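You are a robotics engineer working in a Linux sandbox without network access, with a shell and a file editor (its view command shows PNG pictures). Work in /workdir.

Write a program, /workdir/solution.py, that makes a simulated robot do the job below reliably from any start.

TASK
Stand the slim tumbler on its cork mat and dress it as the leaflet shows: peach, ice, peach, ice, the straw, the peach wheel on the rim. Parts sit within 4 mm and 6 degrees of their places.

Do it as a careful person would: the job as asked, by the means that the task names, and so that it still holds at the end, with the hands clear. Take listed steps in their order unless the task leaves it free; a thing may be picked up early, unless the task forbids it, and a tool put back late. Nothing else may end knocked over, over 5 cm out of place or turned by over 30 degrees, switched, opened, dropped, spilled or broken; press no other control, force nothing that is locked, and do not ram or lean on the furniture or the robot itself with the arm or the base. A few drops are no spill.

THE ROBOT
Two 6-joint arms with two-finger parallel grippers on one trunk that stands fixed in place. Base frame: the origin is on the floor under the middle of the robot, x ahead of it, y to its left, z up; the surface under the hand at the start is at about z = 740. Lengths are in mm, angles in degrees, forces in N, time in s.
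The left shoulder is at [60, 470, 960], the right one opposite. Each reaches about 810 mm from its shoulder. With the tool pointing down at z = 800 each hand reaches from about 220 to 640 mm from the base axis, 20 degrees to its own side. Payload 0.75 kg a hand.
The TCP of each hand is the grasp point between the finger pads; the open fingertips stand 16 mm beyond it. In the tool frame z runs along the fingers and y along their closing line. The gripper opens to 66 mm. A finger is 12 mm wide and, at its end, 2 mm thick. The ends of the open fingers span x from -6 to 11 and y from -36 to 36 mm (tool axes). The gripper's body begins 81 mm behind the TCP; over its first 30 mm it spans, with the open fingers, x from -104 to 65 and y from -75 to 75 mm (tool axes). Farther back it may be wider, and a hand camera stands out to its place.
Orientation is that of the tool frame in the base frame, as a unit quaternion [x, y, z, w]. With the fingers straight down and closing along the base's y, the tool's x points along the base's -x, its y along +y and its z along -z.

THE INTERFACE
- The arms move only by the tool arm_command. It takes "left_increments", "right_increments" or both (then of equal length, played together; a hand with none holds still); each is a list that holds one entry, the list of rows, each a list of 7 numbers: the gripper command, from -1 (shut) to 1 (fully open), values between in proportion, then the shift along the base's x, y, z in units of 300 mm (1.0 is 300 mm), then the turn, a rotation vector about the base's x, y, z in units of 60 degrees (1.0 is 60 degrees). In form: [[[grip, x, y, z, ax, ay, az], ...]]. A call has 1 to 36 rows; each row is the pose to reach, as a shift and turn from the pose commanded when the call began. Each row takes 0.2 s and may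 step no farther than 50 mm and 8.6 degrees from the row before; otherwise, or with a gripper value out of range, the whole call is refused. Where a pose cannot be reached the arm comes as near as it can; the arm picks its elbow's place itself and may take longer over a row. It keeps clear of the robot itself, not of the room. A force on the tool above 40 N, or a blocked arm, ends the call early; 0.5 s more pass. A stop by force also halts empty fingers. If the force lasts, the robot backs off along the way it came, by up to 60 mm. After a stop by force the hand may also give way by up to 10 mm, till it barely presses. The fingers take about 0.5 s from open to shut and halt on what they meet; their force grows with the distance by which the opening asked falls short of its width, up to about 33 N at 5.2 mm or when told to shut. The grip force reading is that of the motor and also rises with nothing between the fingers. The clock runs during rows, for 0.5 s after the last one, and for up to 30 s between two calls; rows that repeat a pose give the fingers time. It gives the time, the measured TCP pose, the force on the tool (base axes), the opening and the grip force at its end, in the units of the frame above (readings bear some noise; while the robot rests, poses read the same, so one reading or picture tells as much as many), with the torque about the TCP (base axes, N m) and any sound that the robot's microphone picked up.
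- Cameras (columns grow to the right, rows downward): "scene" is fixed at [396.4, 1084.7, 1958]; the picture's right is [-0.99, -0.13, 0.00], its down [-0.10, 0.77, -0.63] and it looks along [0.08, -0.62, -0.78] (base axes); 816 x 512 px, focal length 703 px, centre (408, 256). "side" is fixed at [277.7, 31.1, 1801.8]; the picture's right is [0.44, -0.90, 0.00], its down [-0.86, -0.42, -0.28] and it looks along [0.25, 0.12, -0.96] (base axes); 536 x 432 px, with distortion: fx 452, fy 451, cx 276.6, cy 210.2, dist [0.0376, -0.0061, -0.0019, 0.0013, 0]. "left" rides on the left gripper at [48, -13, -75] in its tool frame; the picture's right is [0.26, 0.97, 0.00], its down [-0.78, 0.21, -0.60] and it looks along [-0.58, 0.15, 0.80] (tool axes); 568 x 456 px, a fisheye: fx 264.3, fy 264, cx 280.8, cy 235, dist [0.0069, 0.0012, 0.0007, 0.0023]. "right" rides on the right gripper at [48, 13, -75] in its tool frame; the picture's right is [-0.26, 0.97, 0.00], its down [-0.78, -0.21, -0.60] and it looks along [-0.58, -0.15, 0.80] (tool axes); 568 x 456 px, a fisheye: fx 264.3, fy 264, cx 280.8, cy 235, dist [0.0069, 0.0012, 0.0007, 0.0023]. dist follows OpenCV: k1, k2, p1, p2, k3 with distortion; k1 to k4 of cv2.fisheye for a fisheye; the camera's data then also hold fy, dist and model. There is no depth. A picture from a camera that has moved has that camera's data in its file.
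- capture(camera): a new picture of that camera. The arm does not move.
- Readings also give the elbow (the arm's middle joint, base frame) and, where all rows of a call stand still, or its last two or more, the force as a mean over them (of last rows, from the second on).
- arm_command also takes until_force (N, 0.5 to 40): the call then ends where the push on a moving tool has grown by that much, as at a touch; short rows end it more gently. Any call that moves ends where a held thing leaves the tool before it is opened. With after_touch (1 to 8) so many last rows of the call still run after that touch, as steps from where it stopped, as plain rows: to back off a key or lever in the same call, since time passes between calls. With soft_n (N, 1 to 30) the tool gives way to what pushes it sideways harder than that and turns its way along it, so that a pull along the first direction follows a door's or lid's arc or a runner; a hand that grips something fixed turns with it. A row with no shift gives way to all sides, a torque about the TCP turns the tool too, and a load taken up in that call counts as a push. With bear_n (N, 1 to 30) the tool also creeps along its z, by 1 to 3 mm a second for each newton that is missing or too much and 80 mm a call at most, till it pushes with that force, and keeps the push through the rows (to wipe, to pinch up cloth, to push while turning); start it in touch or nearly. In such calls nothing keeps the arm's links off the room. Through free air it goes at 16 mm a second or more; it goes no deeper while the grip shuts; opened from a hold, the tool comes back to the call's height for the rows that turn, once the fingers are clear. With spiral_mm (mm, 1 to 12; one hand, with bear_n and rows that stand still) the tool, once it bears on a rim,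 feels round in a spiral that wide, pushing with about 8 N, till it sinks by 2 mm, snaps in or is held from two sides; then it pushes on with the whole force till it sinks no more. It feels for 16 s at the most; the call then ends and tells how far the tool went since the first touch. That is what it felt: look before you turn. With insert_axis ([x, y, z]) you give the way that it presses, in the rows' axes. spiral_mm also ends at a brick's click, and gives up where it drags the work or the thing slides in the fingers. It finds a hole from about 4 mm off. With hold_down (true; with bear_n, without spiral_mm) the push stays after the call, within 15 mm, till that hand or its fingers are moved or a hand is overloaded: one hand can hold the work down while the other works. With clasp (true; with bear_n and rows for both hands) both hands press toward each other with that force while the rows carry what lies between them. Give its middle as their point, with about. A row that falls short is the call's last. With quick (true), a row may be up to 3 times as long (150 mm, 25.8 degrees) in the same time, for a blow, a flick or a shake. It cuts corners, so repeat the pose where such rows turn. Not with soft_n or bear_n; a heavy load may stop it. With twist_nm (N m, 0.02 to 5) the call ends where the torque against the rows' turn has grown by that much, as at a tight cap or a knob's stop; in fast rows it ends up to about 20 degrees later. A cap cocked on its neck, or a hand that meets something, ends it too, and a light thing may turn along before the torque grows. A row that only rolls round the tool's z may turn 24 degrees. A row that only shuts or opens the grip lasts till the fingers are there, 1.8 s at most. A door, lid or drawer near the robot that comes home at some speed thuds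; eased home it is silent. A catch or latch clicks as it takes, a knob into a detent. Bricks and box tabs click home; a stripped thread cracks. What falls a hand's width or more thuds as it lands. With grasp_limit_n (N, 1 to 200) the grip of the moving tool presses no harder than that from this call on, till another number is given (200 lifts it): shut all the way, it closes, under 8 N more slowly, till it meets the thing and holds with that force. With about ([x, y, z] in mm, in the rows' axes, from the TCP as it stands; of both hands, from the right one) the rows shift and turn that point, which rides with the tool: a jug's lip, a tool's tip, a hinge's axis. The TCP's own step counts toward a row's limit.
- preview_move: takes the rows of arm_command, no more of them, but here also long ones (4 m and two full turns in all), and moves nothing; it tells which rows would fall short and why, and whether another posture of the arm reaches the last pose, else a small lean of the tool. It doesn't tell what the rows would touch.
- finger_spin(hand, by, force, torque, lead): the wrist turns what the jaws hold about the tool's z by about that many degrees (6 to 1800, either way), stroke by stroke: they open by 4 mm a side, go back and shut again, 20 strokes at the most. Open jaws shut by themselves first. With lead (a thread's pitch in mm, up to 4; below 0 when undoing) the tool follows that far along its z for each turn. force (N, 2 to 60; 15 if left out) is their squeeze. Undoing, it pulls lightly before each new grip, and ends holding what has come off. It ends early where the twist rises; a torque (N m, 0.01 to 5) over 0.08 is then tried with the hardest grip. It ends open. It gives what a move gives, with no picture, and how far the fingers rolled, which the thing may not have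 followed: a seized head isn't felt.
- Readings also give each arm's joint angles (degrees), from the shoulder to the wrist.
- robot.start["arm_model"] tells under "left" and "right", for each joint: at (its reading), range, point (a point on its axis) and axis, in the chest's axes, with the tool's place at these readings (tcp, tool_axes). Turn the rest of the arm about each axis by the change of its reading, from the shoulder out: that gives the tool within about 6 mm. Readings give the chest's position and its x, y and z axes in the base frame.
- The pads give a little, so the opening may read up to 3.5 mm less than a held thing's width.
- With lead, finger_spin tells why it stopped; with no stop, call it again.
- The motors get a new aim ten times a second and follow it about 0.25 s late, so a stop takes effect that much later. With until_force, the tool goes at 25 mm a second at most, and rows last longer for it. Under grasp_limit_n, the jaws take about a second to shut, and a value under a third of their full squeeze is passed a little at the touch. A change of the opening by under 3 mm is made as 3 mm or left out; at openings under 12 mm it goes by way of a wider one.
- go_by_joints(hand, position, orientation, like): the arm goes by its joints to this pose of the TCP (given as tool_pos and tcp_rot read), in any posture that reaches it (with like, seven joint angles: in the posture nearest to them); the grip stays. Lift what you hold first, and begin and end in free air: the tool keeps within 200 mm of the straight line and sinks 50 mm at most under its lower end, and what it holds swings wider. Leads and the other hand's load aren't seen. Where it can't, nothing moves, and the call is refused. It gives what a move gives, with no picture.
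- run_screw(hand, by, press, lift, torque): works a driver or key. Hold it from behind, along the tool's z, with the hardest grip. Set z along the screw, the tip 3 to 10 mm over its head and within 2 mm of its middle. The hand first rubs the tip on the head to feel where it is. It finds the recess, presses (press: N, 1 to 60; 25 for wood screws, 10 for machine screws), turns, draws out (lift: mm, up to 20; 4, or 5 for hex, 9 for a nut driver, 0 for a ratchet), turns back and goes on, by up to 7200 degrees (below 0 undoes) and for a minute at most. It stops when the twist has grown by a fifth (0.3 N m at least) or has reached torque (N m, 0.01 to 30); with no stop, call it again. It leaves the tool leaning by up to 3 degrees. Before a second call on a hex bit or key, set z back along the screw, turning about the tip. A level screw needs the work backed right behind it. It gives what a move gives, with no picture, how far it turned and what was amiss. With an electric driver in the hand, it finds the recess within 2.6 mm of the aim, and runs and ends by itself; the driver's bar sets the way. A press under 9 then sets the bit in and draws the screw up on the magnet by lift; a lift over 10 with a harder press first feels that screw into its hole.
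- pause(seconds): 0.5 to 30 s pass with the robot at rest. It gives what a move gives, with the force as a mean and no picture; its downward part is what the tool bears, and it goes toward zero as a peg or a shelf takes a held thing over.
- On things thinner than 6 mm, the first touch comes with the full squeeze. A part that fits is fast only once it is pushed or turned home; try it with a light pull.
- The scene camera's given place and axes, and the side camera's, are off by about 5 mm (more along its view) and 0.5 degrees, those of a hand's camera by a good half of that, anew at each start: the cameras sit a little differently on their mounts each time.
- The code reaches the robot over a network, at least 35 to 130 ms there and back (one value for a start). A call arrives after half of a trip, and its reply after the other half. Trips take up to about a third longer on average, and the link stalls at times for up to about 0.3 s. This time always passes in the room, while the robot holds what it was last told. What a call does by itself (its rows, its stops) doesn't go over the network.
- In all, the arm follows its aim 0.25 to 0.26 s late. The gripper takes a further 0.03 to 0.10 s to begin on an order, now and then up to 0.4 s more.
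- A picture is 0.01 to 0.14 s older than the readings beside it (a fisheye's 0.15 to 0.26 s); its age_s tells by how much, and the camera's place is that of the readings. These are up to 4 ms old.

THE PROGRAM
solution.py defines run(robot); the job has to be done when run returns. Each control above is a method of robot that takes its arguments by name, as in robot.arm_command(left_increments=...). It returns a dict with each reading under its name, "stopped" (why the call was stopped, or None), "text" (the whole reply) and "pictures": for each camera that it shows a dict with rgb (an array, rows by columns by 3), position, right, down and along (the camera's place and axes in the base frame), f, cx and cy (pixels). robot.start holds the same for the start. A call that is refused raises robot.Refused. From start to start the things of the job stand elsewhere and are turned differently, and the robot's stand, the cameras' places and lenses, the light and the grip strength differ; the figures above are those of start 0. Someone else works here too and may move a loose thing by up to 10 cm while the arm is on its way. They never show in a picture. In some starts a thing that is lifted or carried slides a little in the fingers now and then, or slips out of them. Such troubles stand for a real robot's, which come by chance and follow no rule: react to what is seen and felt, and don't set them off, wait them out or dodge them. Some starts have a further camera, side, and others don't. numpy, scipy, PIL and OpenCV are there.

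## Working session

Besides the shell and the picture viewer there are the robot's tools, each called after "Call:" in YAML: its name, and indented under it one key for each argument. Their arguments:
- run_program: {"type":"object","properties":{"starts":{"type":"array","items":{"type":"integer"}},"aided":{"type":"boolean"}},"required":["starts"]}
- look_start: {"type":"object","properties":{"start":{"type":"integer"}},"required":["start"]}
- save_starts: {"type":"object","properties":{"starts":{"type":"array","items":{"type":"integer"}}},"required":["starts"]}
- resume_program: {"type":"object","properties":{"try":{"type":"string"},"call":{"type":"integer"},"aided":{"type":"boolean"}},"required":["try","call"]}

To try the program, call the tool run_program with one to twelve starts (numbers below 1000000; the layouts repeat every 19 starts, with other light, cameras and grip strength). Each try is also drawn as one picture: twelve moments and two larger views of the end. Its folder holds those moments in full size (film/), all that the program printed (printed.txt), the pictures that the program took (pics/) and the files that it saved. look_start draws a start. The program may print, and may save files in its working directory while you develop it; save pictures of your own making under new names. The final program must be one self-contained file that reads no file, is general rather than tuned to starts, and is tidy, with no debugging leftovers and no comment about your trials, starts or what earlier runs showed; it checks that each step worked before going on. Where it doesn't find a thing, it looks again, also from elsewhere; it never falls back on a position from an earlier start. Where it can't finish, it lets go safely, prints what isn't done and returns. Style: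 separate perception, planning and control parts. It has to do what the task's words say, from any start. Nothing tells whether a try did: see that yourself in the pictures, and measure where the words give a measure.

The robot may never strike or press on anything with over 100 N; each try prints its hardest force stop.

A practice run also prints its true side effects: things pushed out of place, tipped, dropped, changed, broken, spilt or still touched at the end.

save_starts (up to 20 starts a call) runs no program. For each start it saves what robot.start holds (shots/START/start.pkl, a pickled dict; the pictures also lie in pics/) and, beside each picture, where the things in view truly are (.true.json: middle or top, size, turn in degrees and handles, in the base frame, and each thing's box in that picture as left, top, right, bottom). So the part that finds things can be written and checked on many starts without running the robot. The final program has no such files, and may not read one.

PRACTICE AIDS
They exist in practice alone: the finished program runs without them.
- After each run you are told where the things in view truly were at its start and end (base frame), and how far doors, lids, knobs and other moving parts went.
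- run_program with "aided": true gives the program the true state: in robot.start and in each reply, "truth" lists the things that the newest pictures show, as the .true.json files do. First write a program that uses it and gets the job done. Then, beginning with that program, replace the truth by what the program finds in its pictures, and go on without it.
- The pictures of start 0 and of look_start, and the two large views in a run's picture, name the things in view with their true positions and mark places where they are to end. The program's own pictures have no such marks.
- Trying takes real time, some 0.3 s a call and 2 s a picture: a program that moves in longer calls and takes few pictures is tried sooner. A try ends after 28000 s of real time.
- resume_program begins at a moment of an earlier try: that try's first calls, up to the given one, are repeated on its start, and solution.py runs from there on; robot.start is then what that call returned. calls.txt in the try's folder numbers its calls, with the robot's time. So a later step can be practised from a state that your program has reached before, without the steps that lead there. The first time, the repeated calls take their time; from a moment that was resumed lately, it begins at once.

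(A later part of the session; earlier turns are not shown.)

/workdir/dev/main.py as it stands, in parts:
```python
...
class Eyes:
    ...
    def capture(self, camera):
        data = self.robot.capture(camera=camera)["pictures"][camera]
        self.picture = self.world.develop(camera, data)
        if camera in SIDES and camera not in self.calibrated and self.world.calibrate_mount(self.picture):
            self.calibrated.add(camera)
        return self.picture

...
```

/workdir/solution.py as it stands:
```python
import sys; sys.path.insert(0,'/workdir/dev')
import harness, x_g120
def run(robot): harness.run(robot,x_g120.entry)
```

Call:
run_program:
  starts: [120]
  aided: true

```text
start 120: the program ran to its end; ended at 61 s after 49 calls; force stops 0; side effects: none; picture: runs/119_start120/film.png
truly, at the start (base frame, mm): rimmed cork mat middle [566.0, 216.0, 745.0], turned -112.0 degrees; slim sugared tumbler middle [550.0, 397.0, 820.0], turned -82.0 degrees; peach piece middle [458.0, 159.0, 764.0], turned -124.0 degrees; ice block middle [575.0, 610.0, 760.0], turned -63.0 degrees; peach piece middle [461.0, 92.0, 764.0], turned -144.0 degrees; ice block middle [594.0, 554.0, 760.0], turned -77.0 degrees; peach wheel middle [401.0, 68.0, 786.0], turned -136.0 degrees; striped straw middle [375.0, -69.0, 841.0], turned -136.0 degrees; wooden straw stand middle [375.0, -67.0, 765.0], turned -136.0 degrees; garnish board middle [437.0, 103.0, 761.0], turned -136.0 degrees; steel ice pan middle [586.0, 584.0, 746.0], turned -71.0 degrees
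truly, at the end (base frame, mm): rimmed cork mat middle [566.0, 216.0, 745.0], turned -112.0 degrees; slim sugared tumbler middle [566.0, 217.0, 825.0], turned -100.0 degrees; peach piece middle [458.0, 159.0, 764.0], turned -124.0 degrees; ice block middle [575.0, 610.0, 760.0], turned -63.0 degrees; peach piece middle [461.0, 92.0, 764.0], turned -144.0 degrees; ice block middle [594.0, 554.0, 760.0], turned -77.0 degrees; peach wheel middle [401.0, 68.0, 786.0], turned -136.0 degrees; striped straw middle [375.0, -69.0, 841.0], turned -136.0 degrees; peach cube middle [349.0, -548.0, 753.0], turned -105.0 degrees; cocktail cherry middle [396.0, -561.0, 753.0], turned -78.0 degrees; steel ice pan middle [586.0, 584.0, 746.0], turned -71.0 degrees; square fruit dish middle [366.0, -579.0, 746.0], turned -105.0 degrees; wooden straw stand middle [375.0, -67.0, 765.0], turned -136.0 degrees; peach cube middle [384.0, -609.0, 753.0], turned -87.0 degrees
calls 49 pics 13 cpu 4
```

```bash
cd /workdir && cp dev/final_118.py solution.py && cat runs/119_start120/dbg.txt | cut -c1-220; sed -n 1,135p src/p4_planning.py
```

```text
[3]   look True None est rim [551.  393.6 900.1] axis [-0. -0.] tool [ 454.2  332.9 1042.6] lean 16 true ([550.0, 397.0, 820.0], 0) sup 1.0
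[5]   look True None est rim [552.9 393.1 900.2] axis [ 0.1 -0.1] tool [551.6 395.  978.8] lean 20 true ([550.0, 397.0, 820.0], 0) sup 1.0
[7]   look True None est rim [552.9 392.9 900.3] axis [ 0.2 -0.1] tool [550.9 392.4 947.5] lean 20 true ([550.0, 397.0, 820.0], 0) sup 1.0
[11]   look True None est rim [552.4 392.7 900.4] axis [ 0.3 -0.1] tool [551.7 393.1 925.3] lean 20 true ([550.0, 397.0, 820.0], 0) sup 1.0
[16]   look True None est rim [551.4 394.  900.3] axis [ 0.1 -0.1] tool [550.6 393.  870.5] lean 20 true ([550.0, 397.0, 820.0], 0) sup 0.98
[19] took glass off [-0.5 -0.7  0.2] width 57.7
[21]   look True left est rim [549.2 395.3 920.5] axis [-0.1  0. ] tool [547.5 395.2 888.6] lean 19 true ([548.0, 399.0, 840.0], 1) sup 0.97
[23]   look True left est rim [560.2 300.5 927.3] axis [-0.   0.1] tool [558.6 300.8 895.3] lean 19 true ([559.0, 304.0, 847.0], 0) sup 0.97
[25]   look True left est rim [565.9 209.8 925.7] axis [ 0.3 -0.1] tool [564.1 210.4 893.7] lean 19 true ([564.0, 214.0, 845.0], 1) sup 0.96
[30]   look True left est rim [567.6 210.2 919.3] axis [-0.2 -0.1] tool [566.1 210.8 887.3] lean 19 true ([567.0, 215.0, 839.0], 0) sup 0.96
[33]   look True left est rim [568.1 210.8 914.6] axis [-0.  0.] tool [566.7 211.2 882.6] lean 20 true ([567.0, 215.0, 834.0], 0) sup 0.95
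[43]   look True None est rim [567.1 211.6 904.5] axis [-0.1  0. ] tool [567.4 210.8 893.6] lean 20 true ([566.0, 217.0, 825.0], 0) sup 0.95
[45]   look True None est rim [567.  211.6 904.7] axis [-0.  0.] tool [568.  211.8 953.3] lean 20 true ([566.0, 217.0, 825.0], 0) sup 0.98
[45] glass offset [ 1.1  0.5 -0.5]
# ======================================================================================
# Planning
# ======================================================================================

FULL_WIDTH = 66.0


def hand_at(point, heading, lean, bank=0.0):
    """The pose with the pads at the point and the fingers leaning along the heading. Unbanked, they close level."""
    ahead, c, s = direction(heading), np.cos(np.radians(lean)), np.sin(np.radians(lean))
    x, z = -c * ahead - s * UP, s * ahead - c * UP
    R = turn(bank * ahead) @ np.array([x, np.cross(z, x), z]).T
    return pose(point - R @ PAD, R)


def holding(held, T, heading=None):
    """The hand's pose that brings its load to pose T. A round load is turned to give the hand this heading."""
    if heading is not None:
        T = T @ pose(rotation=turn((heading - heading_of(inverse(held))) * UP))
    return T @ inverse(held)


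def centred(held, kind):
    """A thing's pose in the tool frame once the pads have closed on it."""
    if kind is STRAW:
        held = pose(PAD, turn_onto(held[:3, 2], held[:3, 2] * [1, 0, 1])) @ shifted(held, -PAD)
    if kind.period:
        face = max(np.vstack([held[:3, :3].T, -held[:3, :3].T]), key=lambda normal: normal[1])
        held = pose(held[:3, 3], turn_onto(face, [0, 1, 0]) @ held[:3, :3])
    return shifted(held, [0, -held[1, 3], 0])


def heading_of(T):
    return bearing(T[:3, 1]) - 90


def straw_gap(obstacles, outward):
    """The side of the glass on which the straw has most room. Obstacles are (points, how far they give way)."""
    sides = np.arange(0, 360, 4.0)
    hulls = [(cv2.convexHull(points[:, :2].astype(np.float32)), give) for points, give in obstacles]
    rooms = np.array([[give - STRAW_RADIUS - cv2.pointPolygonTest(hull, spot[:2], True) for hull, give in hulls]
                      for spot in ring(GLASS_BORE - STRAW_RADIUS, 0, len(sides))])
    risks = sum(np.roll(np.exp(-rooms / 1.5).sum(1), k) for k in range(-2, 3))
    askew = abs(wrapped(sides - outward, 180))      # across the arm, the wheel's place opposite is hard to reach
    risks = risks * np.interp(askew, (55, 70, 80), (1, 2, 8)) + 0.25 * (askew > 45)
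    print("gap", sides[np.argmin(risks)], rooms[np.argmin(risks)])  # dbg
    return float(sides[np.argmin(risks)])


@lru_cache(maxsize=64)
def hand_boxes(width):
    """Boxes round the gripper in the tool frame, as pairs of corners."""
    boxes = [((-108, -25, -150), (-30, 25, -80)), ((-42, -75, -140), (42, 75, -80)),
             ((35, -28, -110), (66, 28, -62)), ((-38, -38, -240), (38, 38, -140))]
    cuts = np.array([[z, *xs, ys[1]] for z, xs, ys in FINGER_CUTS[::-1]])
    levels = (16.4, 12, 8, 3, -3, -9, -15, -22, -30, -40, -52, -82)
    for z1, z0 in zip(levels, levels[1:]):
        x0, x1, thick = (np.interp(z0, cuts[:, 0], column) for column in cuts.T[1:])
        boxes += [((x0, width / 2, z0), (x1, width / 2 + thick, z1)),
                  ((x0, -width / 2 - thick, z0), (x1, -width / 2, z1))]
    return np.array(boxes, float)


def box_points(boxes, spacing):
    return np.vstack([np.stack(np.meshgrid(*(np.linspace(a, b, 2 + int((b - a) / spacing)) for a, b in zip(*box))),
                               -1).reshape(-1, 3) for box in boxes])


def distance_to_boxes(points, boxes):
    outside = np.maximum(boxes[:, 0] - points[:, None], points[:, None] - boxes[:, 1])
    return float(np.sqrt((np.maximum(outside, 0) ** 2).sum(-1).min()))


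class Planner:
    """Picks poses and routes for one arm."""
    LONGEST_REACH = 594.0   # from shoulder to wrist

    def __init__(self, world, side):
        self.world, self.side = world, side
        self.model = world.arms[side]
        self.kinematics = self.model.kinematics

    def outward(self, point):
        return bearing(point - self.kinematics.shoulder)

    def wrist(self, T):
        """The wrist's place as seen from the shoulder."""
        return placed(T, [0, 0, -200]) - self.kinematics.shoulder

    def within_reach(self, T):
        """The pose, drawn in toward the shoulder as far as is needed."""
        wrist = self.wrist(T)
        excess = length(wrist[:2]) - np.sqrt((self.LONGEST_REACH - 3) ** 2 - wrist[2] ** 2)
        return shifted(T, -max(excess, 0) * direction(bearing(wrist)))

    def view(self, point, height, lean=15.0, swing=0.0):
        """A pose from which the hand's camera sees a point well."""
        heading = self.outward(point) + swing
        ahead = (height + 70) * np.tan(np.radians(lean + 8)) - 65
        return self.within_reach(hand_at(point + height * UP - ahead * direction(heading), heading, lean))

    def view_down(self, point):
        """A pose with the hand's camera at or over the point, from where it sees what is right below."""
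        mount = self.world.cameras[self.side].pose[:3, 3]
        spin = pose(rotation=turn(-90 * UP))
        options = [(lean / 5 + higher / 3, pose(point + higher * UP - T[:3, :3] @ mount, T[:3, :3]))
                   for lean, higher in itertools.product(range(15, 45, 5), (0, 15, 30))
                   for T in [hand_at(point, self.outward(point), lean) @ spin]]
        return self.choose(options, FULL_WIDTH, rise=0.0)

    def present(self):
        return self.kinematics.solve(self.world.tool(self.side), self.model.true_joints())

    def posture(self, T):
        """The joints for a pose, with the elbow up and the wrist bent the usual way."""
        joints = self.kinematics.solve(T, [-bearing(self.wrist(T)), 30, 70, 0, 60, 0])
        if joints[4] < 0:
            joints[3:] = joints[3] + 180, -joints[4], joints[5] + 180
        return wrapped(joints)

    def strain(self, T, stretch=False):
        """How awkward a pose is for the arm; infinite if it is out of reach. A stretch lowers the shoulder fully."""
        reach = length(self.wrist(T))
        if reach > self.LONGEST_REACH:
            return np.inf
        joints, (least, most) = self.posture(T), (self.kinematics.limits + [8, -8]).T
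        most[1] += 8 * stretch
        miss = length(twist_between(self.kinematics.forward(joints)[0], T))
        if miss > 0.5 or joints[4] < 12 or (joints < least).any() or (joints > most).any():
            return np.inf
        return max(reach - 555, 0) / 4 + max(30 - joints[4], 0) / 2 + max(abs(joints[5]) - 60, 0) / 30

    def clearance(self, T, width, ignore=()):
        """The least gap that the hand and its load leave to the things and the table."""
        boxes, to_tool = hand_boxes(width), inverse(T)
```

```bash
cd /workdir && cat > solution.py <<'E'
import numpy as np
from scipy.spatial.transform import Rotation as R
def run(robot):
    s=robot.start
    M=R.from_quat(s['left_tcp_rot']).as_matrix()
    print(s['left_tool_pos'],'lean',round(np.degrees(np.arccos(-M[2,2])),1),'y',M[:,1].round(3),s['left_force'],s['left_grip_width'])
    for c in ('left','side','scene'):
        t=robot.capture(camera=c)['truth']
    print([{k:x.get(k) for k in ('name','centre','tilt')} for x in t if 'tumbler' in x['name'] or 'mat' in x['name']])
E
```

```text
(no output)
```

Call:
resume_program:
  try: "118_start120"
  call: 100
  aided: true

```text
start 120: the program ran to its end; ended at 112 s after 3 calls; force stops 0; side effects: pg glass is still touched; picture: runs/120_start120/film.png
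truly, at the start (base frame, mm): rimmed cork mat middle [566.0, 216.0, 745.0], turned -112.0 degrees; slim sugared tumbler middle [550.0, 397.0, 820.0], turned -82.0 degrees; peach piece middle [458.0, 159.0, 764.0], turned -124.0 degrees; ice block middle [575.0, 610.0, 760.0], turned -63.0 degrees; peach piece middle [461.0, 92.0, 764.0], turned -144.0 degrees; ice block middle [594.0, 554.0, 760.0], turned -77.0 degrees; peach wheel middle [401.0, 68.0, 786.0], turned -136.0 degrees; striped straw middle [375.0, -69.0, 841.0], turned -136.0 degrees; wooden straw stand middle [375.0, -67.0, 765.0], turned -136.0 degrees; garnish board middle [437.0, 103.0, 761.0], turned -136.0 degrees; steel ice pan middle [586.0, 584.0, 746.0], turned -71.0 degrees
truly, at the end (base frame, mm): rimmed cork mat middle [565.0, 216.0, 745.0], turned -112.0 degrees; slim sugared tumbler middle [550.0, 221.0, 832.0], turned -99.0 degrees; peach piece middle [458.0, 159.0, 764.0], turned -124.0 degrees; ice block middle [575.0, 610.0, 760.0], turned -63.0 degrees; peach piece middle [461.0, 92.0, 764.0], turned -144.0 degrees; ice block middle [594.0, 554.0, 760.0], turned -77.0 degrees; peach wheel middle [401.0, 68.0, 786.0], turned -136.0 degrees; striped straw middle [375.0, -69.0, 841.0], turned -136.0 degrees; garnish board middle [437.0, 103.0, 761.0], turned -136.0 degrees; leaflet middle [867.0, 157.0, 873.0], turned -105.0 degrees; peach cube middle [349.0, -548.0, 753.0], turned -105.0 degrees; cocktail cherry middle [396.0, -561.0, 753.0], turned -78.0 degrees; wooden straw stand middle [375.0, -67.0, 765.0], turned -136.0 degrees; square fruit dish middle [366.0, -579.0, 746.0], turned -105.0 degrees; peach cube middle [384.0, -609.0, 753.0], turned -87.0 degrees; steel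 ice pan middle [586.0, 584.0, 746.0], turned -71.0 degrees
[565.7, 213.7, 873.2] lean 19.9 y [0.468 0.883 0.032] [1.4, -1.7, 1.7] 56.2
[{'name': 'rimmed cork mat', 'centre': [565.0, 216.0, 745.0], 'tilt': 0}, {'name': 'slim sugared tumbler', 'centre': [550.0, 221.0, 832.0], 'tilt': 11}]
```

Call:
resume_program:
  try: "118_start120"
  call: 101
  aided: true

```text
start 120: the program ran to its end; ended at 114 s after 3 calls; force stops 0; side effects: none; picture: runs/121_start120/film.png
truly, at the start (base frame, mm): rimmed cork mat middle [566.0, 216.0, 745.0], turned -112.0 degrees; slim sugared tumbler middle [550.0, 397.0, 820.0], turned -82.0 degrees; peach piece middle [458.0, 159.0, 764.0], turned -124.0 degrees; ice block middle [575.0, 610.0, 760.0], turned -63.0 degrees; peach piece middle [461.0, 92.0, 764.0], turned -144.0 degrees; ice block middle [594.0, 554.0, 760.0], turned -77.0 degrees; peach wheel middle [401.0, 68.0, 786.0], turned -136.0 degrees; striped straw middle [375.0, -69.0, 841.0], turned -136.0 degrees; wooden straw stand middle [375.0, -67.0, 765.0], turned -136.0 degrees; garnish board middle [437.0, 103.0, 761.0], turned -136.0 degrees; steel ice pan middle [586.0, 584.0, 746.0], turned -71.0 degrees
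truly, at the end (base frame, mm): rimmed cork mat middle [565.0, 216.0, 746.0], turned -112.0 degrees; slim sugared tumbler middle [666.0, 183.0, 775.0], turned -106.0 degrees; peach piece middle [458.0, 159.0, 764.0], turned -124.0 degrees; ice block middle [575.0, 610.0, 760.0], turned -63.0 degrees; peach piece middle [461.0, 92.0, 764.0], turned -144.0 degrees; ice block middle [594.0, 554.0, 760.0], turned -77.0 degrees; peach wheel middle [401.0, 68.0, 786.0], turned -136.0 degrees; striped straw middle [375.0, -69.0, 841.0], turned -136.0 degrees; garnish board middle [437.0, 103.0, 761.0], turned -136.0 degrees; leaflet middle [867.0, 157.0, 873.0], turned -105.0 degrees; peach cube middle [349.0, -548.0, 753.0], turned -105.0 degrees; cocktail cherry middle [396.0, -561.0, 753.0], turned -78.0 degrees; wooden straw stand middle [375.0, -67.0, 765.0], turned -136.0 degrees; square fruit dish middle [366.0, -579.0, 746.0], turned -105.0 degrees; peach cube middle [384.0, -609.0, 753.0], turned -87.0 degrees; steel ice pan middle [586.0, 584.0, 746.0], turned -71.0 degrees
[565.6, 213.7, 872.9] lean 19.9 y [0.468 0.883 0.032] [-2.0, 0.2, -0.2] 65.9
[{'name': 'rimmed cork mat', 'centre': [565.0, 216.0, 746.0], 'tilt': 0}, {'name': 'slim sugared tumbler', 'centre': [666.0, 183.0, 775.0], 'tilt': 94}]
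```

Call:
resume_program:
  try: "118_start120"
  call: 34
  aided: true

```text
start 120: the program ran to its end; ended at 43 s after 3 calls; force stops 0; side effects: pg glass is still touched; picture: runs/122_start120/film.png
truly, at the start (base frame, mm): rimmed cork mat middle [566.0, 216.0, 745.0], turned -112.0 degrees; slim sugared tumbler middle [550.0, 397.0, 820.0], turned -82.0 degrees; peach piece middle [458.0, 159.0, 764.0], turned -124.0 degrees; ice block middle [575.0, 610.0, 760.0], turned -63.0 degrees; peach piece middle [461.0, 92.0, 764.0], turned -144.0 degrees; ice block middle [594.0, 554.0, 760.0], turned -77.0 degrees; peach wheel middle [401.0, 68.0, 786.0], turned -136.0 degrees; striped straw middle [375.0, -69.0, 841.0], turned -136.0 degrees; wooden straw stand middle [375.0, -67.0, 765.0], turned -136.0 degrees; garnish board middle [437.0, 103.0, 761.0], turned -136.0 degrees; steel ice pan middle [586.0, 584.0, 746.0], turned -71.0 degrees
truly, at the end (base frame, mm): rimmed cork mat middle [566.0, 216.0, 745.0], turned -112.0 degrees; slim sugared tumbler middle [559.0, 219.0, 830.0], turned -99.0 degrees; peach piece middle [458.0, 159.0, 764.0], turned -124.0 degrees; ice block middle [575.0, 610.0, 760.0], turned -63.0 degrees; peach piece middle [461.0, 92.0, 764.0], turned -144.0 degrees; ice block middle [594.0, 554.0, 760.0], turned -77.0 degrees; peach wheel middle [401.0, 68.0, 786.0], turned -136.0 degrees; striped straw middle [375.0, -69.0, 841.0], turned -136.0 degrees; garnish board middle [437.0, 103.0, 761.0], turned -136.0 degrees; leaflet middle [867.0, 157.0, 873.0], turned -105.0 degrees; peach cube middle [349.0, -548.0, 753.0], turned -105.0 degrees; cocktail cherry middle [396.0, -561.0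, 753.0], turned -78.0 degrees; square fruit dish middle [366.0, -579.0, 746.0], turned -105.0 degrees; wooden straw stand middle [375.0, -67.0, 765.0], turned -136.0 degrees; peach cube middle [384.0, -609.0, 753.0], turned -87.0 degrees; steel ice pan middle [586.0, 584.0, 746.0], turned -71.0 degrees
[572.6, 214.1, 905.3] lean 9.2 y [ 0.457  0.888 -0.047] [12.0, -4.8, 14.1] 58.5
[{'name': 'rimmed cork mat', 'centre': [566.0, 216.0, 745.0], 'tilt': 0}, {'name': 'slim sugared tumbler', 'centre': [559.0, 219.0, 830.0], 'tilt': 9}]
```

Call:
resume_program:
  try: "118_start120"
  call: 55
  aided: true

```text
start 120: the program ran to its end; ended at 65 s after 3 calls; force stops 0; side effects: none; picture: runs/123_start120/film.png
truly, at the start (base frame, mm): rimmed cork mat middle [566.0, 216.0, 745.0], turned -112.0 degrees; slim sugared tumbler middle [550.0, 397.0, 820.0], turned -82.0 degrees; peach piece middle [458.0, 159.0, 764.0], turned -124.0 degrees; ice block middle [575.0, 610.0, 760.0], turned -63.0 degrees; peach piece middle [461.0, 92.0, 764.0], turned -144.0 degrees; ice block middle [594.0, 554.0, 760.0], turned -77.0 degrees; peach wheel middle [401.0, 68.0, 786.0], turned -136.0 degrees; striped straw middle [375.0, -69.0, 841.0], turned -136.0 degrees; wooden straw stand middle [375.0, -67.0, 765.0], turned -136.0 degrees; garnish board middle [437.0, 103.0, 761.0], turned -136.0 degrees; steel ice pan middle [586.0, 584.0, 746.0], turned -71.0 degrees
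truly, at the end (base frame, mm): rimmed cork mat middle [565.0, 216.0, 745.0], turned -112.0 degrees; slim sugared tumbler middle [562.0, 217.0, 829.0], turned -99.0 degrees; peach piece middle [458.0, 159.0, 764.0], turned -124.0 degrees; ice block middle [575.0, 610.0, 760.0], turned -63.0 degrees; peach piece middle [461.0, 92.0, 764.0], turned -144.0 degrees; ice block middle [594.0, 554.0, 760.0], turned -77.0 degrees; peach wheel middle [401.0, 68.0, 786.0], turned -136.0 degrees; striped straw middle [375.0, -69.0, 841.0], turned -136.0 degrees; garnish board middle [437.0, 103.0, 761.0], turned -136.0 degrees; leaflet middle [867.0, 157.0, 873.0], turned -105.0 degrees; peach cube middle [349.0, -548.0, 753.0], turned -105.0 degrees; cocktail cherry middle [396.0, -561.0, 753.0], turned -78.0 degrees; square fruit dish middle [366.0, -579.0, 746.0], turned -105.0 degrees; wooden straw stand middle [375.0, -67.0, 765.0], turned -136.0 degrees; peach cube middle [384.0, -609.0, 753.0], turned -87.0 degrees; steel ice pan middle [586.0, 584.0, 746.0], turned -71.0 degrees
[576.5, 211.6, 929.9] lean 19.5 y [0.455 0.89  0.04 ] [2.0, -0.2, 4.2] 65.9
[{'name': 'rimmed cork mat', 'centre': [565.0, 216.0, 745.0], 'tilt': 0}, {'name': 'slim sugared tumbler', 'centre': [562.0, 217.0, 829.0], 'tilt': 13}]
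```

Call:
resume_program:
  try: "118_start120"
  call: 61
  aided: true

```text
start 120: the program ran to its end; ended at 71 s after 3 calls; force stops 0; side effects: none; picture: runs/124_start120/film.png
truly, at the start (base frame, mm): rimmed cork mat middle [566.0, 216.0, 745.0], turned -112.0 degrees; slim sugared tumbler middle [550.0, 397.0, 820.0], turned -82.0 degrees; peach piece middle [458.0, 159.0, 764.0], turned -124.0 degrees; ice block middle [575.0, 610.0, 760.0], turned -63.0 degrees; peach piece middle [461.0, 92.0, 764.0], turned -144.0 degrees; ice block middle [594.0, 554.0, 760.0], turned -77.0 degrees; peach wheel middle [401.0, 68.0, 786.0], turned -136.0 degrees; striped straw middle [375.0, -69.0, 841.0], turned -136.0 degrees; wooden straw stand middle [375.0, -67.0, 765.0], turned -136.0 degrees; garnish board middle [437.0, 103.0, 761.0], turned -136.0 degrees; steel ice pan middle [586.0, 584.0, 746.0], turned -71.0 degrees
truly, at the end (base frame, mm): rimmed cork mat middle [565.0, 216.0, 745.0], turned -112.0 degrees; slim sugared tumbler middle [562.0, 217.0, 829.0], turned -99.0 degrees; peach piece middle [458.0, 159.0, 764.0], turned -124.0 degrees; ice block middle [575.0, 610.0, 760.0], turned -63.0 degrees; peach piece middle [461.0, 92.0, 764.0], turned -144.0 degrees; ice block middle [594.0, 554.0, 760.0], turned -77.0 degrees; peach wheel middle [401.0, 68.0, 786.0], turned -136.0 degrees; striped straw middle [375.0, -69.0, 841.0], turned -136.0 degrees; garnish board middle [437.0, 103.0, 761.0], turned -136.0 degrees; leaflet middle [867.0, 157.0, 873.0], turned -105.0 degrees; peach cube middle [349.0, -548.0, 753.0], turned -105.0 degrees; cocktail cherry middle [396.0, -561.0, 753.0], turned -78.0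 degrees; wooden straw stand middle [375.0, -67.0, 765.0], turned -136.0 degrees; square fruit dish middle [366.0, -579.0, 746.0], turned -105.0 degrees; peach cube middle [384.0, -609.0, 753.0], turned -87.0 degrees; steel ice pan middle [586.0, 584.0, 746.0], turned -71.0 degrees
[575.7, 211.4, 872.9] lean 19.6 y [0.466 0.884 0.041] [2.0, -0.2, 3.9] 65.9
[{'name': 'rimmed cork mat', 'centre': [565.0, 216.0, 745.0], 'tilt': 0}, {'name': 'slim sugared tumbler', 'centre': [562.0, 217.0, 829.0], 'tilt': 13}]
```

```bash
cd /workdir && cp dev/final_118.py solution.py; grep -n "^def \|^class \|^    def " src/p2_perception.py | cut -c1-120; grep -n "GLASS\|MAT" src/p2_perception.py | cut -c1-170
```

```text
15:class Kind:
29:    def __post_init__(self):
57:def finger_part(width, sign, part):
66:class Picture:
71:    def __init__(self, camera, data):
88:    def eye(self):
91:    def pixels(self, points):
108:    def scale_at(self, point):
112:    def balance(self, gain):
124:    def channel(self, name):
138:    def roughness(self, grey):
145:    def compare(self, earlier, points, earlier_points):
152:    def redness(self, origins, axes, along):
161:    def stripes(self, origins, axes, along):
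167:    def straw_end(self, end, axis, hidden):
185:    def shown(self, kind):
189:    def cover(self, mask, points, margin):
197:    def region(self, points, margin):
202:    def clipped_part(self, points):
208:def nearest(image, uv):
214:class Outline:
217:    def __init__(self, picture, corners, spacing=3.0):
238:    def motion(self, origin):
243:    def in_sight(self, hidden):
246:    def contrast(self, shown, hidden, shifts, reach):
253:    def edges(self, channel, reach):
266:class Match:
275:def coarse_match(picture, kind, T, root, hidden):
293:def match(picture, kind, T, root, hidden, search=True):
328:class Body:
331:    def __init__(self, name, kind, span):
337:class ArmModel:
344:    def __init__(self, start, side, span):
350:    def read(self, reply):
356:    def error_terms(self):
361:    def true_joints(self):
364:    def tool(self):
370:class World:
375:    def __init__(self, start):
389:    def add_unknowns(self, spreads):
395:    def loosen(self, span, spreads, lever=None):
400:    def loosen_along(self, load, shift):
405:    def forget(self, span, spreads):
409:    def put(self, body, T, spreads, holder=None):
414:    def snapshot(self):
419:    def restore(self, cov, errors, bodies):
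426:    def lose(self, thing):
431:    def known(self):
434:    def tool(self, side):
437:    def where(self, body):
442:    def place(self, body):
445:    def load(self, side):
448:    def read(self, reply):
460:    def sensitivity(self, body, point):
472:    def correct(self, change):
478:    def develop(self, name, data):
490:    def cover_fingers(self, picture, mask, side):
494:    def ground(self, point):
502:    def inside(self, name, points):
510:    def hidden(self, picture, thing, T=None):
534:    def measure(self, picture, thing, hidden=None, search=True, part=None):
565:    def measure_top(self, picture, straw, hidden):
582:    def observe(self, picture, things):
604:    def measure_all(self, picture, things):
614:    def measure_foot(self, picture):
621:    def calibrate_mount(self, picture):
646:def around(point, reach):
650:def blobs(picture, kind, z, area, hidden, count):
661:    def mean(region):
674:def best_turn(picture, kind, place, spreads, hidden):
685:def candidates(picture, kind, z, area, hidden, count=6):
5:GLASS_RADIUS, GLASS_BORE, GLASS_HEIGHT, GLASS_DEPTH = 29.0, 26.0, 160.0, 146.0
6:RIM_RADIUS, MAT_RECESS = 27.3, 6.0
33:MAT = Kind(np.vstack([ring(46.9, -11), ring(48.7, -1.5), ring(47.3, 0)]), "warm", 35, 11, 0, 48)
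34:GLASS = Kind(np.vstack([ring(r, z) for r, z in [(29.6, -18.2), (30, -2.2), (29.4, -0.6), (27.8, 0)]]),
35:             "salmon", 27, GLASS_HEIGHT, 0, 29, True, faint=0.17,
36:             bulk=np.vstack([ring(GLASS_RADIUS, z, 24) for z in np.linspace(-GLASS_HEIGHT, 0, 9)]))
37:FOOT = Kind(np.vstack([ring(GLASS_RADIUS, z - GLASS_HEIGHT) for z in (0, 35)]), "cool", 35)  # the glass's, on the mat
296:    channel = picture.shown(kind) * 1.5 * kind.level if kind is MAT else picture.channel(kind.channel)
372:    THINGS = {"mat": MAT, "glass": GLASS, "board": BOARD, "pan": PAN, "stand": STAND, "peach 1": PEACH,
496:        for name, floor, reach in (("board", 0, (85, 55)), ("pan", -10, (68, 43)), ("mat", -MAT_RECESS, (8, 8))):
508:        return (np.hypot(local[:, 0], local[:, 1]) < GLASS_BORE) & (local[:, 2] < vessel.kind.bulk[:, 2].max())
520:        if thing.kind in (GLASS, ICE):
527:            over_rim = T is not None and other.kind is GLASS and T[2, 3] > at[2, 3]
587:        large = [thing for thing in things if thing.kind in (MAT, BOARD, PAN, STAND)]
617:        on_mat = cv2.erode(picture.region(placed(mat.pose, MAT.shape), 0), np.ones((9, 9)))
618:        core = picture.region(placed(self.where(glass), np.vstack([ring(25, 22 - GLASS_HEIGHT), ring(25, 0)])), 0)
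659:    inside, outside = (abs(r - 0.95) < 0.15, abs(r - 1.5) < 0.2) if kind is GLASS else (r < 0.9, abs(r - 1.4) < 0.25)
```

```bash
cd /workdir && sed -n 1,56p src/p2_perception.py && sed -n 214,620p src/p2_perception.py
```

```text
# ======================================================================================
# The things
# ======================================================================================

GLASS_RADIUS, GLASS_BORE, GLASS_HEIGHT, GLASS_DEPTH = 29.0, 26.0, 160.0, 146.0
RIM_RADIUS, MAT_RECESS = 27.3, 6.0
STRAW_RADIUS, STRAW_LENGTH = 3.0, 190.0
STRAW_TIP = -STRAW_LENGTH / 2 * UP
STRIPE_PITCH = 19.0
WHEEL_RADIUS, WHEEL_THICKNESS, WHEEL_SLIT = 25.0, 10.0, 21.0
PEACH_SIDE, ICE_SIDE = 27.5, 33.0


@dataclass(eq=False)
class Kind:
    """What a thing looks like: a convex shape that stands out in one colour channel."""
    shape: np.ndarray
    channel: str
    level: float            # the channel's usual step at the outline
    height: float = 0.0     # of its origin over what it stands on
    period: float = 0.0     # the turn about its z after which it looks the same; 0 if round
    radius: float = 0.0     # of the blob that it makes, seen from above
    tall: bool = False      # whether it may hide other things
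    share: float = 1.0      # the part of the outline that shows in the channel
    lumps: float = 0.1      # how far the true outline strays from the shape
    faint: float = 0.35     # the contrast under which the thing is taken to be missing
    bulk: np.ndarray = None     # points all over it, where the shape alone won't do

    def __post_init__(self):
        self.bulk = self.shape if self.bulk is None else self.bulk


MAT = Kind(np.vstack([ring(46.9, -11), ring(48.7, -1.5), ring(47.3, 0)]), "warm", 35, 11, 0, 48)
GLASS = Kind(np.vstack([ring(r, z) for r, z in [(29.6, -18.2), (30, -2.2), (29.4, -0.6), (27.8, 0)]]),
             "salmon", 27, GLASS_HEIGHT, 0, 29, True, faint=0.17,
             bulk=np.vstack([ring(GLASS_RADIUS, z, 24) for z in np.linspace(-GLASS_HEIGHT, 0, 9)]))
FOOT = Kind(np.vstack([ring(GLASS_RADIUS, z - GLASS_HEIGHT) for z in (0, 35)]), "cool", 35)  # the glass's, on the mat
BOARD = Kind(np.vstack([rounded_rectangle(169.3, 109.3, 3, z) for z in (-10, 0)]), "warm", 35, 10, 180, 66)
PAN = Kind(np.vstack([rounded_rectangle(142, 91.5, 12, -0.7), rounded_rectangle(120, 70, 11, -12)]),
           "warm", 25, 12, 180, 55)
PAN_FLOOR = rounded_rectangle(120, 70, 10, -10)
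STAND = Kind(rounded_cube(50, 1), "warm", 35, 25, 90, 30, True)
PEACH = Kind(rounded_cube(PEACH_SIDE, 2.2), "yellow", 70, 14.4, 90, 17, True)
ICE = Kind(rounded_cube(ICE_SIDE, 6), "rough", 60, 17.5, 90, 19, True, lumps=0.5)
WHEEL = Kind(np.vstack([ring(WHEEL_RADIUS, s * WHEEL_THICKNESS / 2)[:, [0, 2, 1]] for s in (-1, 1)]),
             "yellow", 70, 36, 180, 17, True)
STRAW = Kind(np.vstack([ring(STRAW_RADIUS, s * STRAW_LENGTH / 2, 12) for s in (-1, 1)]), "pink", 55, 101, 0, 3, True,
             share=0.5, bulk=np.vstack([ring(STRAW_RADIUS, z * STRAW_LENGTH, 4) for z in np.linspace(-0.5, 0.5, 39)]))
STRAW_END = replace(STRAW, shape=np.vstack([ring(STRAW_RADIUS, STRAW_LENGTH / 2 - z, 12) for z in (0, 65)]))

PAD = np.array([3.0, 0.0, 12.0])    # where the fingers touch what they hold, in the tool frame
# Cuts through a finger in the tool frame: z, then the spans of x and of y beyond half the opening.
FINGER_CUTS = [(16.35, (-1.94, 7.95), (0.0, 1.7)), (-14, (-12.7, 14.05), (2.9, 14.9)),
               (-36, (-21, 22), (4.5, 27)), (-62, (-30, 31), (3, 44)), (-82, (-30, 31), (3, 44))]


class Outline:
    """Evenly spaced points on the outline of a convex shape, as a picture would show it."""

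    def __init__(self, picture, corners, spacing=3.0):
        self.picture = picture
        rays = unit(corners - picture.eye)
        middle = unit(rays.min(0) + rays.max(0))
        if (rays @ middle).min() < 0.05 or (rays @ picture.pose[:3, 2]).max() < 0.2:
            self.points, self.uv, self.normals = np.zeros((0, 3)), np.zeros((0, 2)), np.zeros((0, 2))
            return
        flat = rays @ turn_onto(UP, middle)
        first = cv2.convexHull((1000 * flat[:, :2] / flat[:, 2:]).astype(np.float32), returnPoints=False).ravel()
        second = np.roll(first, -1)
        spans = np.linalg.norm(rays[first] - rays[second], axis=1) * picture.data["f"]
        ends = np.r_[0, np.cumsum(spans)]
        count = int(np.clip(ends[-1] / spacing, 24, 240))
        along = (np.arange(count) + 0.5) * ends[-1] / count
        k = np.searchsorted(ends, along) - 1
        a, b = corners[first[k]], corners[second[k]]
        self.points = a + (b - a) * ((along - ends[k]) / spans[k])[:, None]
        self.uv = picture.pixels(self.points)
        tangents = unit(picture.pixels(self.points + 0.05 * unit(b - a)) - self.uv)
        self.normals = tangents[:, ::-1] * [1, -1] * np.sign(picture.pose[:3, 2] @ middle + 1.0)

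    def motion(self, origin):
        """How the points move in the picture with a twist of the shape about the origin."""
        slopes = np.stack([self.picture.pixels(self.points + 0.05 * e) - self.uv for e in np.eye(3)], -1) / 0.05
        return np.concatenate([slopes, np.radians(np.cross((self.points - origin)[:, None], slopes))], -1)

    def in_sight(self, hidden):
        return nearest(hidden, self.uv) == 0

    def contrast(self, shown, hidden, shifts, reach):
        """For each set of shifts of the points, the mean step from outside to inside."""
        uv = self.uv + shifts
        seen = nearest(hidden, uv) == 0
        steps = nearest(shown, uv - reach * self.normals) - nearest(shown, uv + reach * self.normals)
        return (steps * seen).sum(-1) / np.maximum(seen.sum(-1), 0.6 * len(self.uv))

    def edges(self, channel, reach):
        """For each point, how far outward the picture's best edge lies, and its step."""
        offsets = np.arange(-reach - 2, reach + 2.01, 0.5)
        uv = self.uv[:, None] + offsets[:, None] * self.normals[:, None]
        profile = map_coordinates(channel, [uv[..., 1], uv[..., 0]], order=1, mode="nearest")
        steps, offsets = profile[:, :-6] - profile[:, 6:], offsets[3:-3]
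        best = np.clip(np.argmax(steps * np.exp(-0.5 * (offsets / reach) ** 2), 1), 1, len(offsets) - 2)
        before, peak, after = (steps[np.arange(len(best)), best + k] for k in (-1, 0, 1))
        fine = np.clip(0.5 * (before - after) / np.minimum(before - 2 * peak + after, -1e-6), -1, 1)
        return offsets[best] + 0.5 * fine, peak


@dataclass
class Match:
    """A shape fitted to a picture. Its unknowns are scaled to a prior spread of one."""
    values: np.ndarray
    covariance: np.ndarray
    visible: float = 0.0    # the part of the outline that is in sight
    support: float = 0.0    # the part of that which lies on an edge
    contrast: float = 0.0


def coarse_match(picture, kind, T, root, hidden):
    """Tries the poses within the prior, given by its root, on a grid."""
    corners = placed(T, kind.shape)
    outline = Outline(picture, corners, 7)
    seen = outline.in_sight(hidden)
    if not len(seen):
        return np.zeros(6)
    motion = outline.motion(T[:3, 3]) @ root
    used = motion[seen] if seen.mean() > 0.3 else motion
    _, spreads, axes = np.linalg.svd(used.reshape(-1, 6) / np.sqrt(len(used)), full_matrices=False)
    step = max(1.5, np.cbrt(np.prod(np.maximum(7 * spreads[:3], 2)) / 12000))
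    ticks = [np.arange(-n, n + 1) * step / max(s, 1e-6) for s in spreads[:3] for n in [int(3.5 * s / step)]]
    grid = np.stack(np.meshgrid(*ticks), -1).reshape(-1, 3)
    grid = grid[(grid ** 2).sum(1) < 3.6 ** 2] @ axes[:3]
    scores = outline.contrast(picture.shown(kind), hidden, np.einsum("pij,gj->gpi", motion, grid), max(2.0, step))
    return grid[np.argmax(scores - 0.006 * (grid ** 2).sum(1))]


def match(picture, kind, T, root, hidden, search=True):
    """Fits the outline of a shape near pose T to the edges in a picture."""
    values = coarse_match(picture, kind, T, root, hidden) if search else np.zeros(6)
    channel = picture.shown(kind) * 1.5 * kind.level if kind is MAT else picture.channel(kind.channel)
    scale = picture.scale_at(T[:3, 3])
    growth, drift, noise = 0.4 + 0.15 * scale, 0.15 + 0.1 * scale, 0.7 + kind.lumps * scale
    for reach in (6, 4, 3, 2.5, 2.5):
        moved = nudged(T, root @ values)
        outline = Outline(picture, placed(moved, kind.shape))
        seen = outline.in_sight(hidden)
        if seen.sum() < 8:
            return Match(values, np.eye(6))
        offsets, steps = outline.edges(channel, reach)
        good = seen & (steps > 0.3 * kind.level)
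        if kind.share < 1:      # stripes don't show where the ends are
            heights = placed(inverse(moved), outline.points)[:, 2]
            good &= (heights > kind.shape[:, 2].min() + 0.01) & (heights < kind.shape[:, 2].max() - 0.01)
        rows = np.einsum("pi,pij->pj", outline.normals, outline.motion(moved[:3, 3])) @ root
        A = np.c_[rows, np.full(len(rows), growth), drift * outline.normals][good]
        wanted = (offsets + rows @ values)[good]
        unknowns = np.r_[values, 0, 0, 0]
        for softness in (reach, reach / 2, 1.0):
            weights = 1 / (1 + ((wanted - A @ unknowns) / (softness * noise)) ** 2) / noise ** 2
            covariance = np.linalg.inv((A.T * weights) @ A + np.eye(9))
            unknowns = covariance @ (A.T * weights) @ wanted
        values = unknowns[:6]
    support = (abs(wanted - A @ unknowns) < 1.5 * noise).sum() / seen.sum() / kind.share
    contrast = outline.contrast(picture.shown(kind), hidden, 0.0, 2.0) / kind.share
    return Match(values, covariance[:6, :6], seen.mean(), support, float(contrast))


# ======================================================================================
# Perception: the estimate of the world
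# ======================================================================================

class Body:
    """A camera or a thing. Its pose is in the base frame, or in the tool frame of its holder."""

    def __init__(self, name, kind, span):
        self.name, self.kind, self.span = name, kind, span
        self.pose, self.holder, self.fit = None, None, None
        self.last_pose = None       # where it was when it went missing


class ArmModel:
    """Where an arm's tool truly is: its readings plus a joint offset, a sag and a wobble."""
    OFFSET = np.array([1.5, 1.5, 1.5, 2.5, 2.5, 2.5])
    SAG = np.array([0.0, 0.5, 0.5, 0.7, 0.7, 0.0])
    WOBBLE = np.array([0.04, 0.06, 0.06, 0.12, 0.12, 0.12])
    SPREADS = np.r_[OFFSET, SAG, WOBBLE]

    def __init__(self, start, side, span):
        self.side, self.span = side, span
        self.kinematics = Kinematics(start, side)
        self.errors = np.zeros(18)
        self.read(start)

    def read(self, reply):
        rotation = Rotation.from_quat(reply[self.side + "_tcp_rot"]).as_matrix()
        self.reading = pose(reply[self.side + "_tool_pos"], rotation)
        self.joints = np.array(reply[self.side + "_joint angles"])[Kinematics.JOINTS]
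        self.width, self.squeeze = reply[self.side + "_grip_width"], reply[self.side + "_finger_force"]

    def error_terms(self):
        T, J, points = self.kinematics.forward(self.joints)
        levers = np.cross(placed(T, [0, 0, -100]) - points, -UP)
        return np.hstack([np.eye(6), np.diag((levers * J[3:].T).sum(1) / 500), np.eye(6)])

    def true_joints(self):
        return self.joints + self.error_terms() @ self.errors

    def tool(self):
        """The tool's true pose, and its twist per unit of each error."""
        true, J, _ = self.kinematics.forward(self.true_joints())
        return true @ inverse(self.kinematics.forward(self.joints)[0]) @ self.reading, J @ self.error_terms()


class World:
    """A Kalman filter over the poses of the cameras and things and over the arms' errors."""
    THINGS = {"mat": MAT, "glass": GLASS, "board": BOARD, "pan": PAN, "stand": STAND, "peach 1": PEACH,
              "peach 2": PEACH, "wheel": WHEEL, "ice 1": ICE, "ice 2": ICE, "straw": STRAW}

    def __init__(self, start):
        self.cov = np.zeros((0, 0))
        self.arms = {side: ArmModel(start, side, self.add_unknowns(ArmModel.SPREADS)) for side in SIDES}
        self.cameras, self.told_mounts, self.gains = {}, {}, {}
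        for name, data in start["pictures"].items():
            camera = self.cameras[name] = Body(name, None, self.add_unknowns(np.zeros(6)))
            told = Picture(name, data).pose
            if name in SIDES:
                self.told_mounts[name] = inverse(self.arms[name].reading) @ told
                self.put(camera, self.told_mounts[name], [3, 3, 3, 0.25, 0.25, 0.25], name)
            else:
                self.put(camera, told, [6, 6, 7, 0.5, 0.5, 0.5])
        self.things = {name: Body(name, kind, self.add_unknowns(np.zeros(6))) for name, kind in self.THINGS.items()}

    def add_unknowns(self, spreads):
        span = slice(len(self.cov), len(self.cov) + len(spreads))
        self.cov = np.pad(self.cov, (0, len(spreads)))
        self.loosen(span, spreads)
        return span

    def loosen(self, span, spreads, lever=None):
        """Adds doubt. For a pose, the turns may be about a point that lies a lever short of its origin."""
        root = np.diag(spreads) if lever is None else twists_at(lever, np.diag(spreads))
        self.cov[span, span] += root @ root.T

    def loosen_along(self, load, shift):
        """Adds doubt that a held thing may have slid by a shift, which is given in the base frame."""
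        twist = np.r_[shift @ self.tool(load.holder)[:3, :3], 0, 0, 0]
        self.cov[load.span, load.span] += np.outer(twist, twist)

    def forget(self, span, spreads):
        self.cov[span], self.cov[:, span] = 0, 0
        self.loosen(span, spreads)

    def put(self, body, T, spreads, holder=None):
        """Starts a body's estimate anew."""
        body.pose, body.holder = T, holder
        self.forget(body.span, spreads)

    def snapshot(self):
        bodies = [*self.cameras.values(), *self.things.values()]
        return (self.cov.copy(), {arm: arm.errors.copy() for arm in self.arms.values()},
                {body: (body.pose, body.fit) for body in bodies})

    def restore(self, cov, errors, bodies):
        self.cov = cov
        for arm in errors:
            arm.errors = errors[arm]
        for body in bodies:
            body.pose, body.fit = bodies[body]

    def lose(self, thing):
        if thing.pose is not None:
            thing.last_pose = self.where(thing)
        thing.pose, thing.holder = None, None

    def known(self):
        return [thing for thing in self.things.values() if thing.pose is not None]

    def tool(self, side):
        return self.arms[side].tool()[0]

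    def where(self, body):
        if body.pose is None:
            raise Trouble(f"the {body.name} has gone")
        return body.pose if body.holder is None else self.tool(body.holder) @ body.pose

    def place(self, body):
        return self.where(body)[:3, 3]

    def load(self, side):
        return next((thing for thing in self.known() if thing.holder == side), None)

    def read(self, reply):
        """Takes new readings. The farther an arm has moved, the less is known of its wobble."""
        for arm in self.arms.values():
            before = arm.joints
            arm.read(reply)
            kept = np.exp(-length(arm.joints - before) / 25 - 0.02)
            wobble = slice(arm.span.stop - 6, arm.span.stop)
            arm.errors[12:] *= kept
            self.cov[wobble] *= kept
            self.cov[:, wobble] *= kept
            self.loosen(wobble, ArmModel.WOBBLE * np.sqrt(1 - kept ** 2))

    def sensitivity(self, body, point):
        """The body's twist about a point for a unit of each unknown."""
        G = np.zeros((6, len(self.cov)))
        axes = np.eye(3)
        if body.holder is not None:
            arm = self.arms[body.holder]
            tool, J = arm.tool()
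            G[:, arm.span], axes = twists_at(point - tool[:3, 3], J), tool[:3, :3]
        if body.span is not None:
            G[:, body.span] = twists_at(point - self.where(body)[:3, 3], np.kron(np.eye(2), axes))
        return G

    def correct(self, change):
        for arm in self.arms.values():
            arm.errors += change[arm.span]
        for body in [*self.cameras.values(), *self.known()]:
            body.pose = nudged(body.pose, change[body.span])

    def develop(self, name, data):
        """Makes a Picture of a camera's data."""
        picture = Picture(name, data)
        if name in SIDES:
            self.arms[name].reading = picture.pose @ inverse(self.told_mounts[name])
        picture.pose = self.where(self.cameras[name])
        picture.field = picture.blind.copy()
        if name in SIDES:
            self.cover_fingers(picture, picture.blind, name)
        self.gains[name] = picture.balance(self.gains.get(name, np.ones(3, np.float32)))
        return picture

    def cover_fingers(self, picture, mask, side):
        for sign, part in itertools.product((-1, 1), range(len(FINGER_CUTS) - 1)):
            picture.cover(mask, placed(self.tool(side), finger_part(self.arms[side].width, sign, part)), 3)

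    def ground(self, point):
        """The height of what a thing at this place would stand on."""
        for name, floor, reach in (("board", 0, (85, 55)), ("pan", -10, (68, 43)), ("mat", -MAT_RECESS, (8, 8))):
            base = self.things[name]
            if base.pose is not None and (abs(placed(inverse(base.pose), point)[:2]) < reach).all():
                return base.pose[2, 3] + floor
        return TABLE

    def inside(self, name, points):
        """Which of the points lie within the glass or the stand."""
        vessel = self.things[name]
        if vessel.pose is None:
            return np.zeros(len(points), bool)
        local = placed(inverse(self.where(vessel)), points)
        return (np.hypot(local[:, 0], local[:, 1]) < GLASS_BORE) & (local[:, 2] < vessel.kind.bulk[:, 2].max())

    def hidden(self, picture, thing, T=None):
        """The mask of where the thing can't be made out: at pose T, or wherever it may be."""
        mask, pan = picture.blind.copy(), self.things["pan"]
        for side in set(SIDES) - {picture.camera, thing.holder}:
            self.cover_fingers(picture, mask, side)
        if thing.kind is STRAW and T is not None:
            points = placed(T, STRAW.bulk)
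            if self.inside("stand", points).any():
                picture.cover(mask, points[self.inside("stand", points)], 10)
            return mask
        if thing.kind in (GLASS, ICE):
            mask |= picture.glare
        if thing.kind is ICE and pan.pose is not None:
            mask |= picture.region(placed(pan.pose, PAN.shape), 5) > picture.region(placed(pan.pose, PAN_FLOOR), 0)
        for other in self.known():
            at = self.where(other)
            nearer = T is None or length(at[:3, 3] - picture.eye) < length(T[:3, 3] - picture.eye)
            over_rim = T is not None and other.kind is GLASS and T[2, 3] > at[2, 3]
            if other is not thing and other.kind.tall and nearer and not over_rim:
                picture.cover(mask, placed(at, other.kind.bulk), 2)
            if other.kind is BOARD and thing.kind is ICE and T is None:     # the wheel's holder looks like ice
                picture.cover(mask, placed(at, np.vstack([BOARD.shape, BOARD.shape + 25 * UP])), 2)
        return mask

    def measure(self, picture, thing, hidden=None, search=True, part=None):
        """Fits a thing, or a part of it, to the picture and, if it fits, corrects the estimate.

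        Returns True if it was seen, False if it is missing, and None if the picture does not tell.
        """
        camera = self.cameras[picture.camera]
        picture.pose, T = self.where(camera), self.where(thing)
        H = self.sensitivity(thing, T[:3, 3]) - self.sensitivity(camera, T[:3, 3])
        variances, axes = np.linalg.eigh(H @ self.cov @ H.T)
        spreads = np.sqrt(np.maximum(variances, 1e-8))
        if thing.kind is STRAW and self.inside("glass", placed(T, STRAW.bulk)).any():
            if thing.holder is not None:
                return None
            part = STRAW_END
        hidden = self.hidden(picture, thing, T) if hidden is None else hidden
        fit = thing.fit = match(picture, part or thing.kind, T, axes * spreads, hidden, search)
        if fit.visible < 0.35 * thing.kind.share:
            return None
        if fit.values @ fit.values > 36:
            return None if part is STRAW_END else False
        if fit.support < 0.5:
            washed_out = thing.kind.channel == "warm" and picture.clipped_part(placed(T, thing.kind.shape)) > 0.4
            return None if part is STRAW_END or washed_out or fit.contrast > thing.kind.faint else False
        gain = self.cov @ H.T @ axes / spreads
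        self.correct(gain @ fit.values)
        self.cov -= gain @ (np.eye(6) - fit.covariance) @ gain.T
        picture.pose = self.where(camera)
        if thing.kind is STRAW and picture.scale_at(placed(T, -STRAW_TIP)) > 1.2:
            self.measure_top(picture, thing, hidden)
        return True

    def measure_top(self, picture, straw, hidden):
        """Corrects the estimate by where the straw's top shows, of which its outline tells little."""
        camera, T = self.cameras[picture.camera], self.where(straw)
        top, axis = placed(T, -STRAW_TIP), T[:3, 2]
        beyond = picture.straw_end(top, axis, hidden)
        if beyond is not None:
            ray = unit(top - picture.eye)
            sideways = axis - (axis @ ray) * ray
            h = unit(sideways) @ (self.sensitivity(straw, top) - self.sensitivity(camera, top))[:3]
            variance = h @ self.cov @ h + ((1 + 8 / picture.scale_at(top) ** 2) * length(sideways)) ** 2 + 0.1
            offset, gain = beyond * length(sideways), self.cov @ h / variance
            print("  end", picture.camera, 1, beyond, round(offset, 1), round(variance ** 0.5, 1))  # dbg
            if offset ** 2 < 16 * variance:
                self.correct(gain * offset)
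                self.cov -= np.outer(gain, gain) * variance
                picture.pose = self.where(camera)

    def observe(self, picture, things):
        """Measures the things. If several large ones are missing at once, it tries whether the arm was misjudged."""
        def count(seen, verdict):
            return sum(seen[thing] is verdict for thing in large)

        large = [thing for thing in things if thing.kind in (MAT, BOARD, PAN, STAND)]
        before = self.snapshot()
        seen = self.measure_all(picture, things)
        if picture.camera in SIDES and count(seen, False) > 1:
            arm, after = self.arms[picture.camera], self.snapshot()
            self.restore(*before)
            self.forget(arm.span, ArmModel.SPREADS)
            arm.errors[:] = 0
            large.sort(key=lambda thing: length(self.place(thing) - picture.eye))
            anew = self.measure_all(picture, large + [thing for thing in things if thing not in large])
            print("arm misjudged?", picture.camera, count(seen, True), count(anew, True))  # dbg
            if count(anew, True) > count(seen, True) + 1:
                return anew
            self.restore(*after)
            picture.pose = self.where(self.cameras[picture.camera])
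        return seen

    def measure_all(self, picture, things):
        """Measures the things in turn. A large correction is refined in a second pass."""
        prior, before = self.cov.copy(), self.where(self.cameras[picture.camera])
        seen = {thing: self.measure(picture, thing) for thing in things}
        if length(twist_between(before, picture.pose)[3:]) > 0.8:
            self.cov = prior
            for thing in sorted(things, key=lambda thing: not seen[thing]):
                seen[thing] = self.measure(picture, thing, search=not seen[thing])
        return seen

    def measure_foot(self, picture):
        """Measures the glass by where its foot hides the mat."""
        glass, mat = self.things["glass"], self.things["mat"]
        on_mat = cv2.erode(picture.region(placed(mat.pose, MAT.shape), 0), np.ones((9, 9)))
        core = picture.region(placed(self.where(glass), np.vstack([ring(25, 22 - GLASS_HEIGHT), ring(25, 0)])), 0)
        return self.measure(picture, glass, picture.blind | 1 - on_mat | core, part=FOOT)
```

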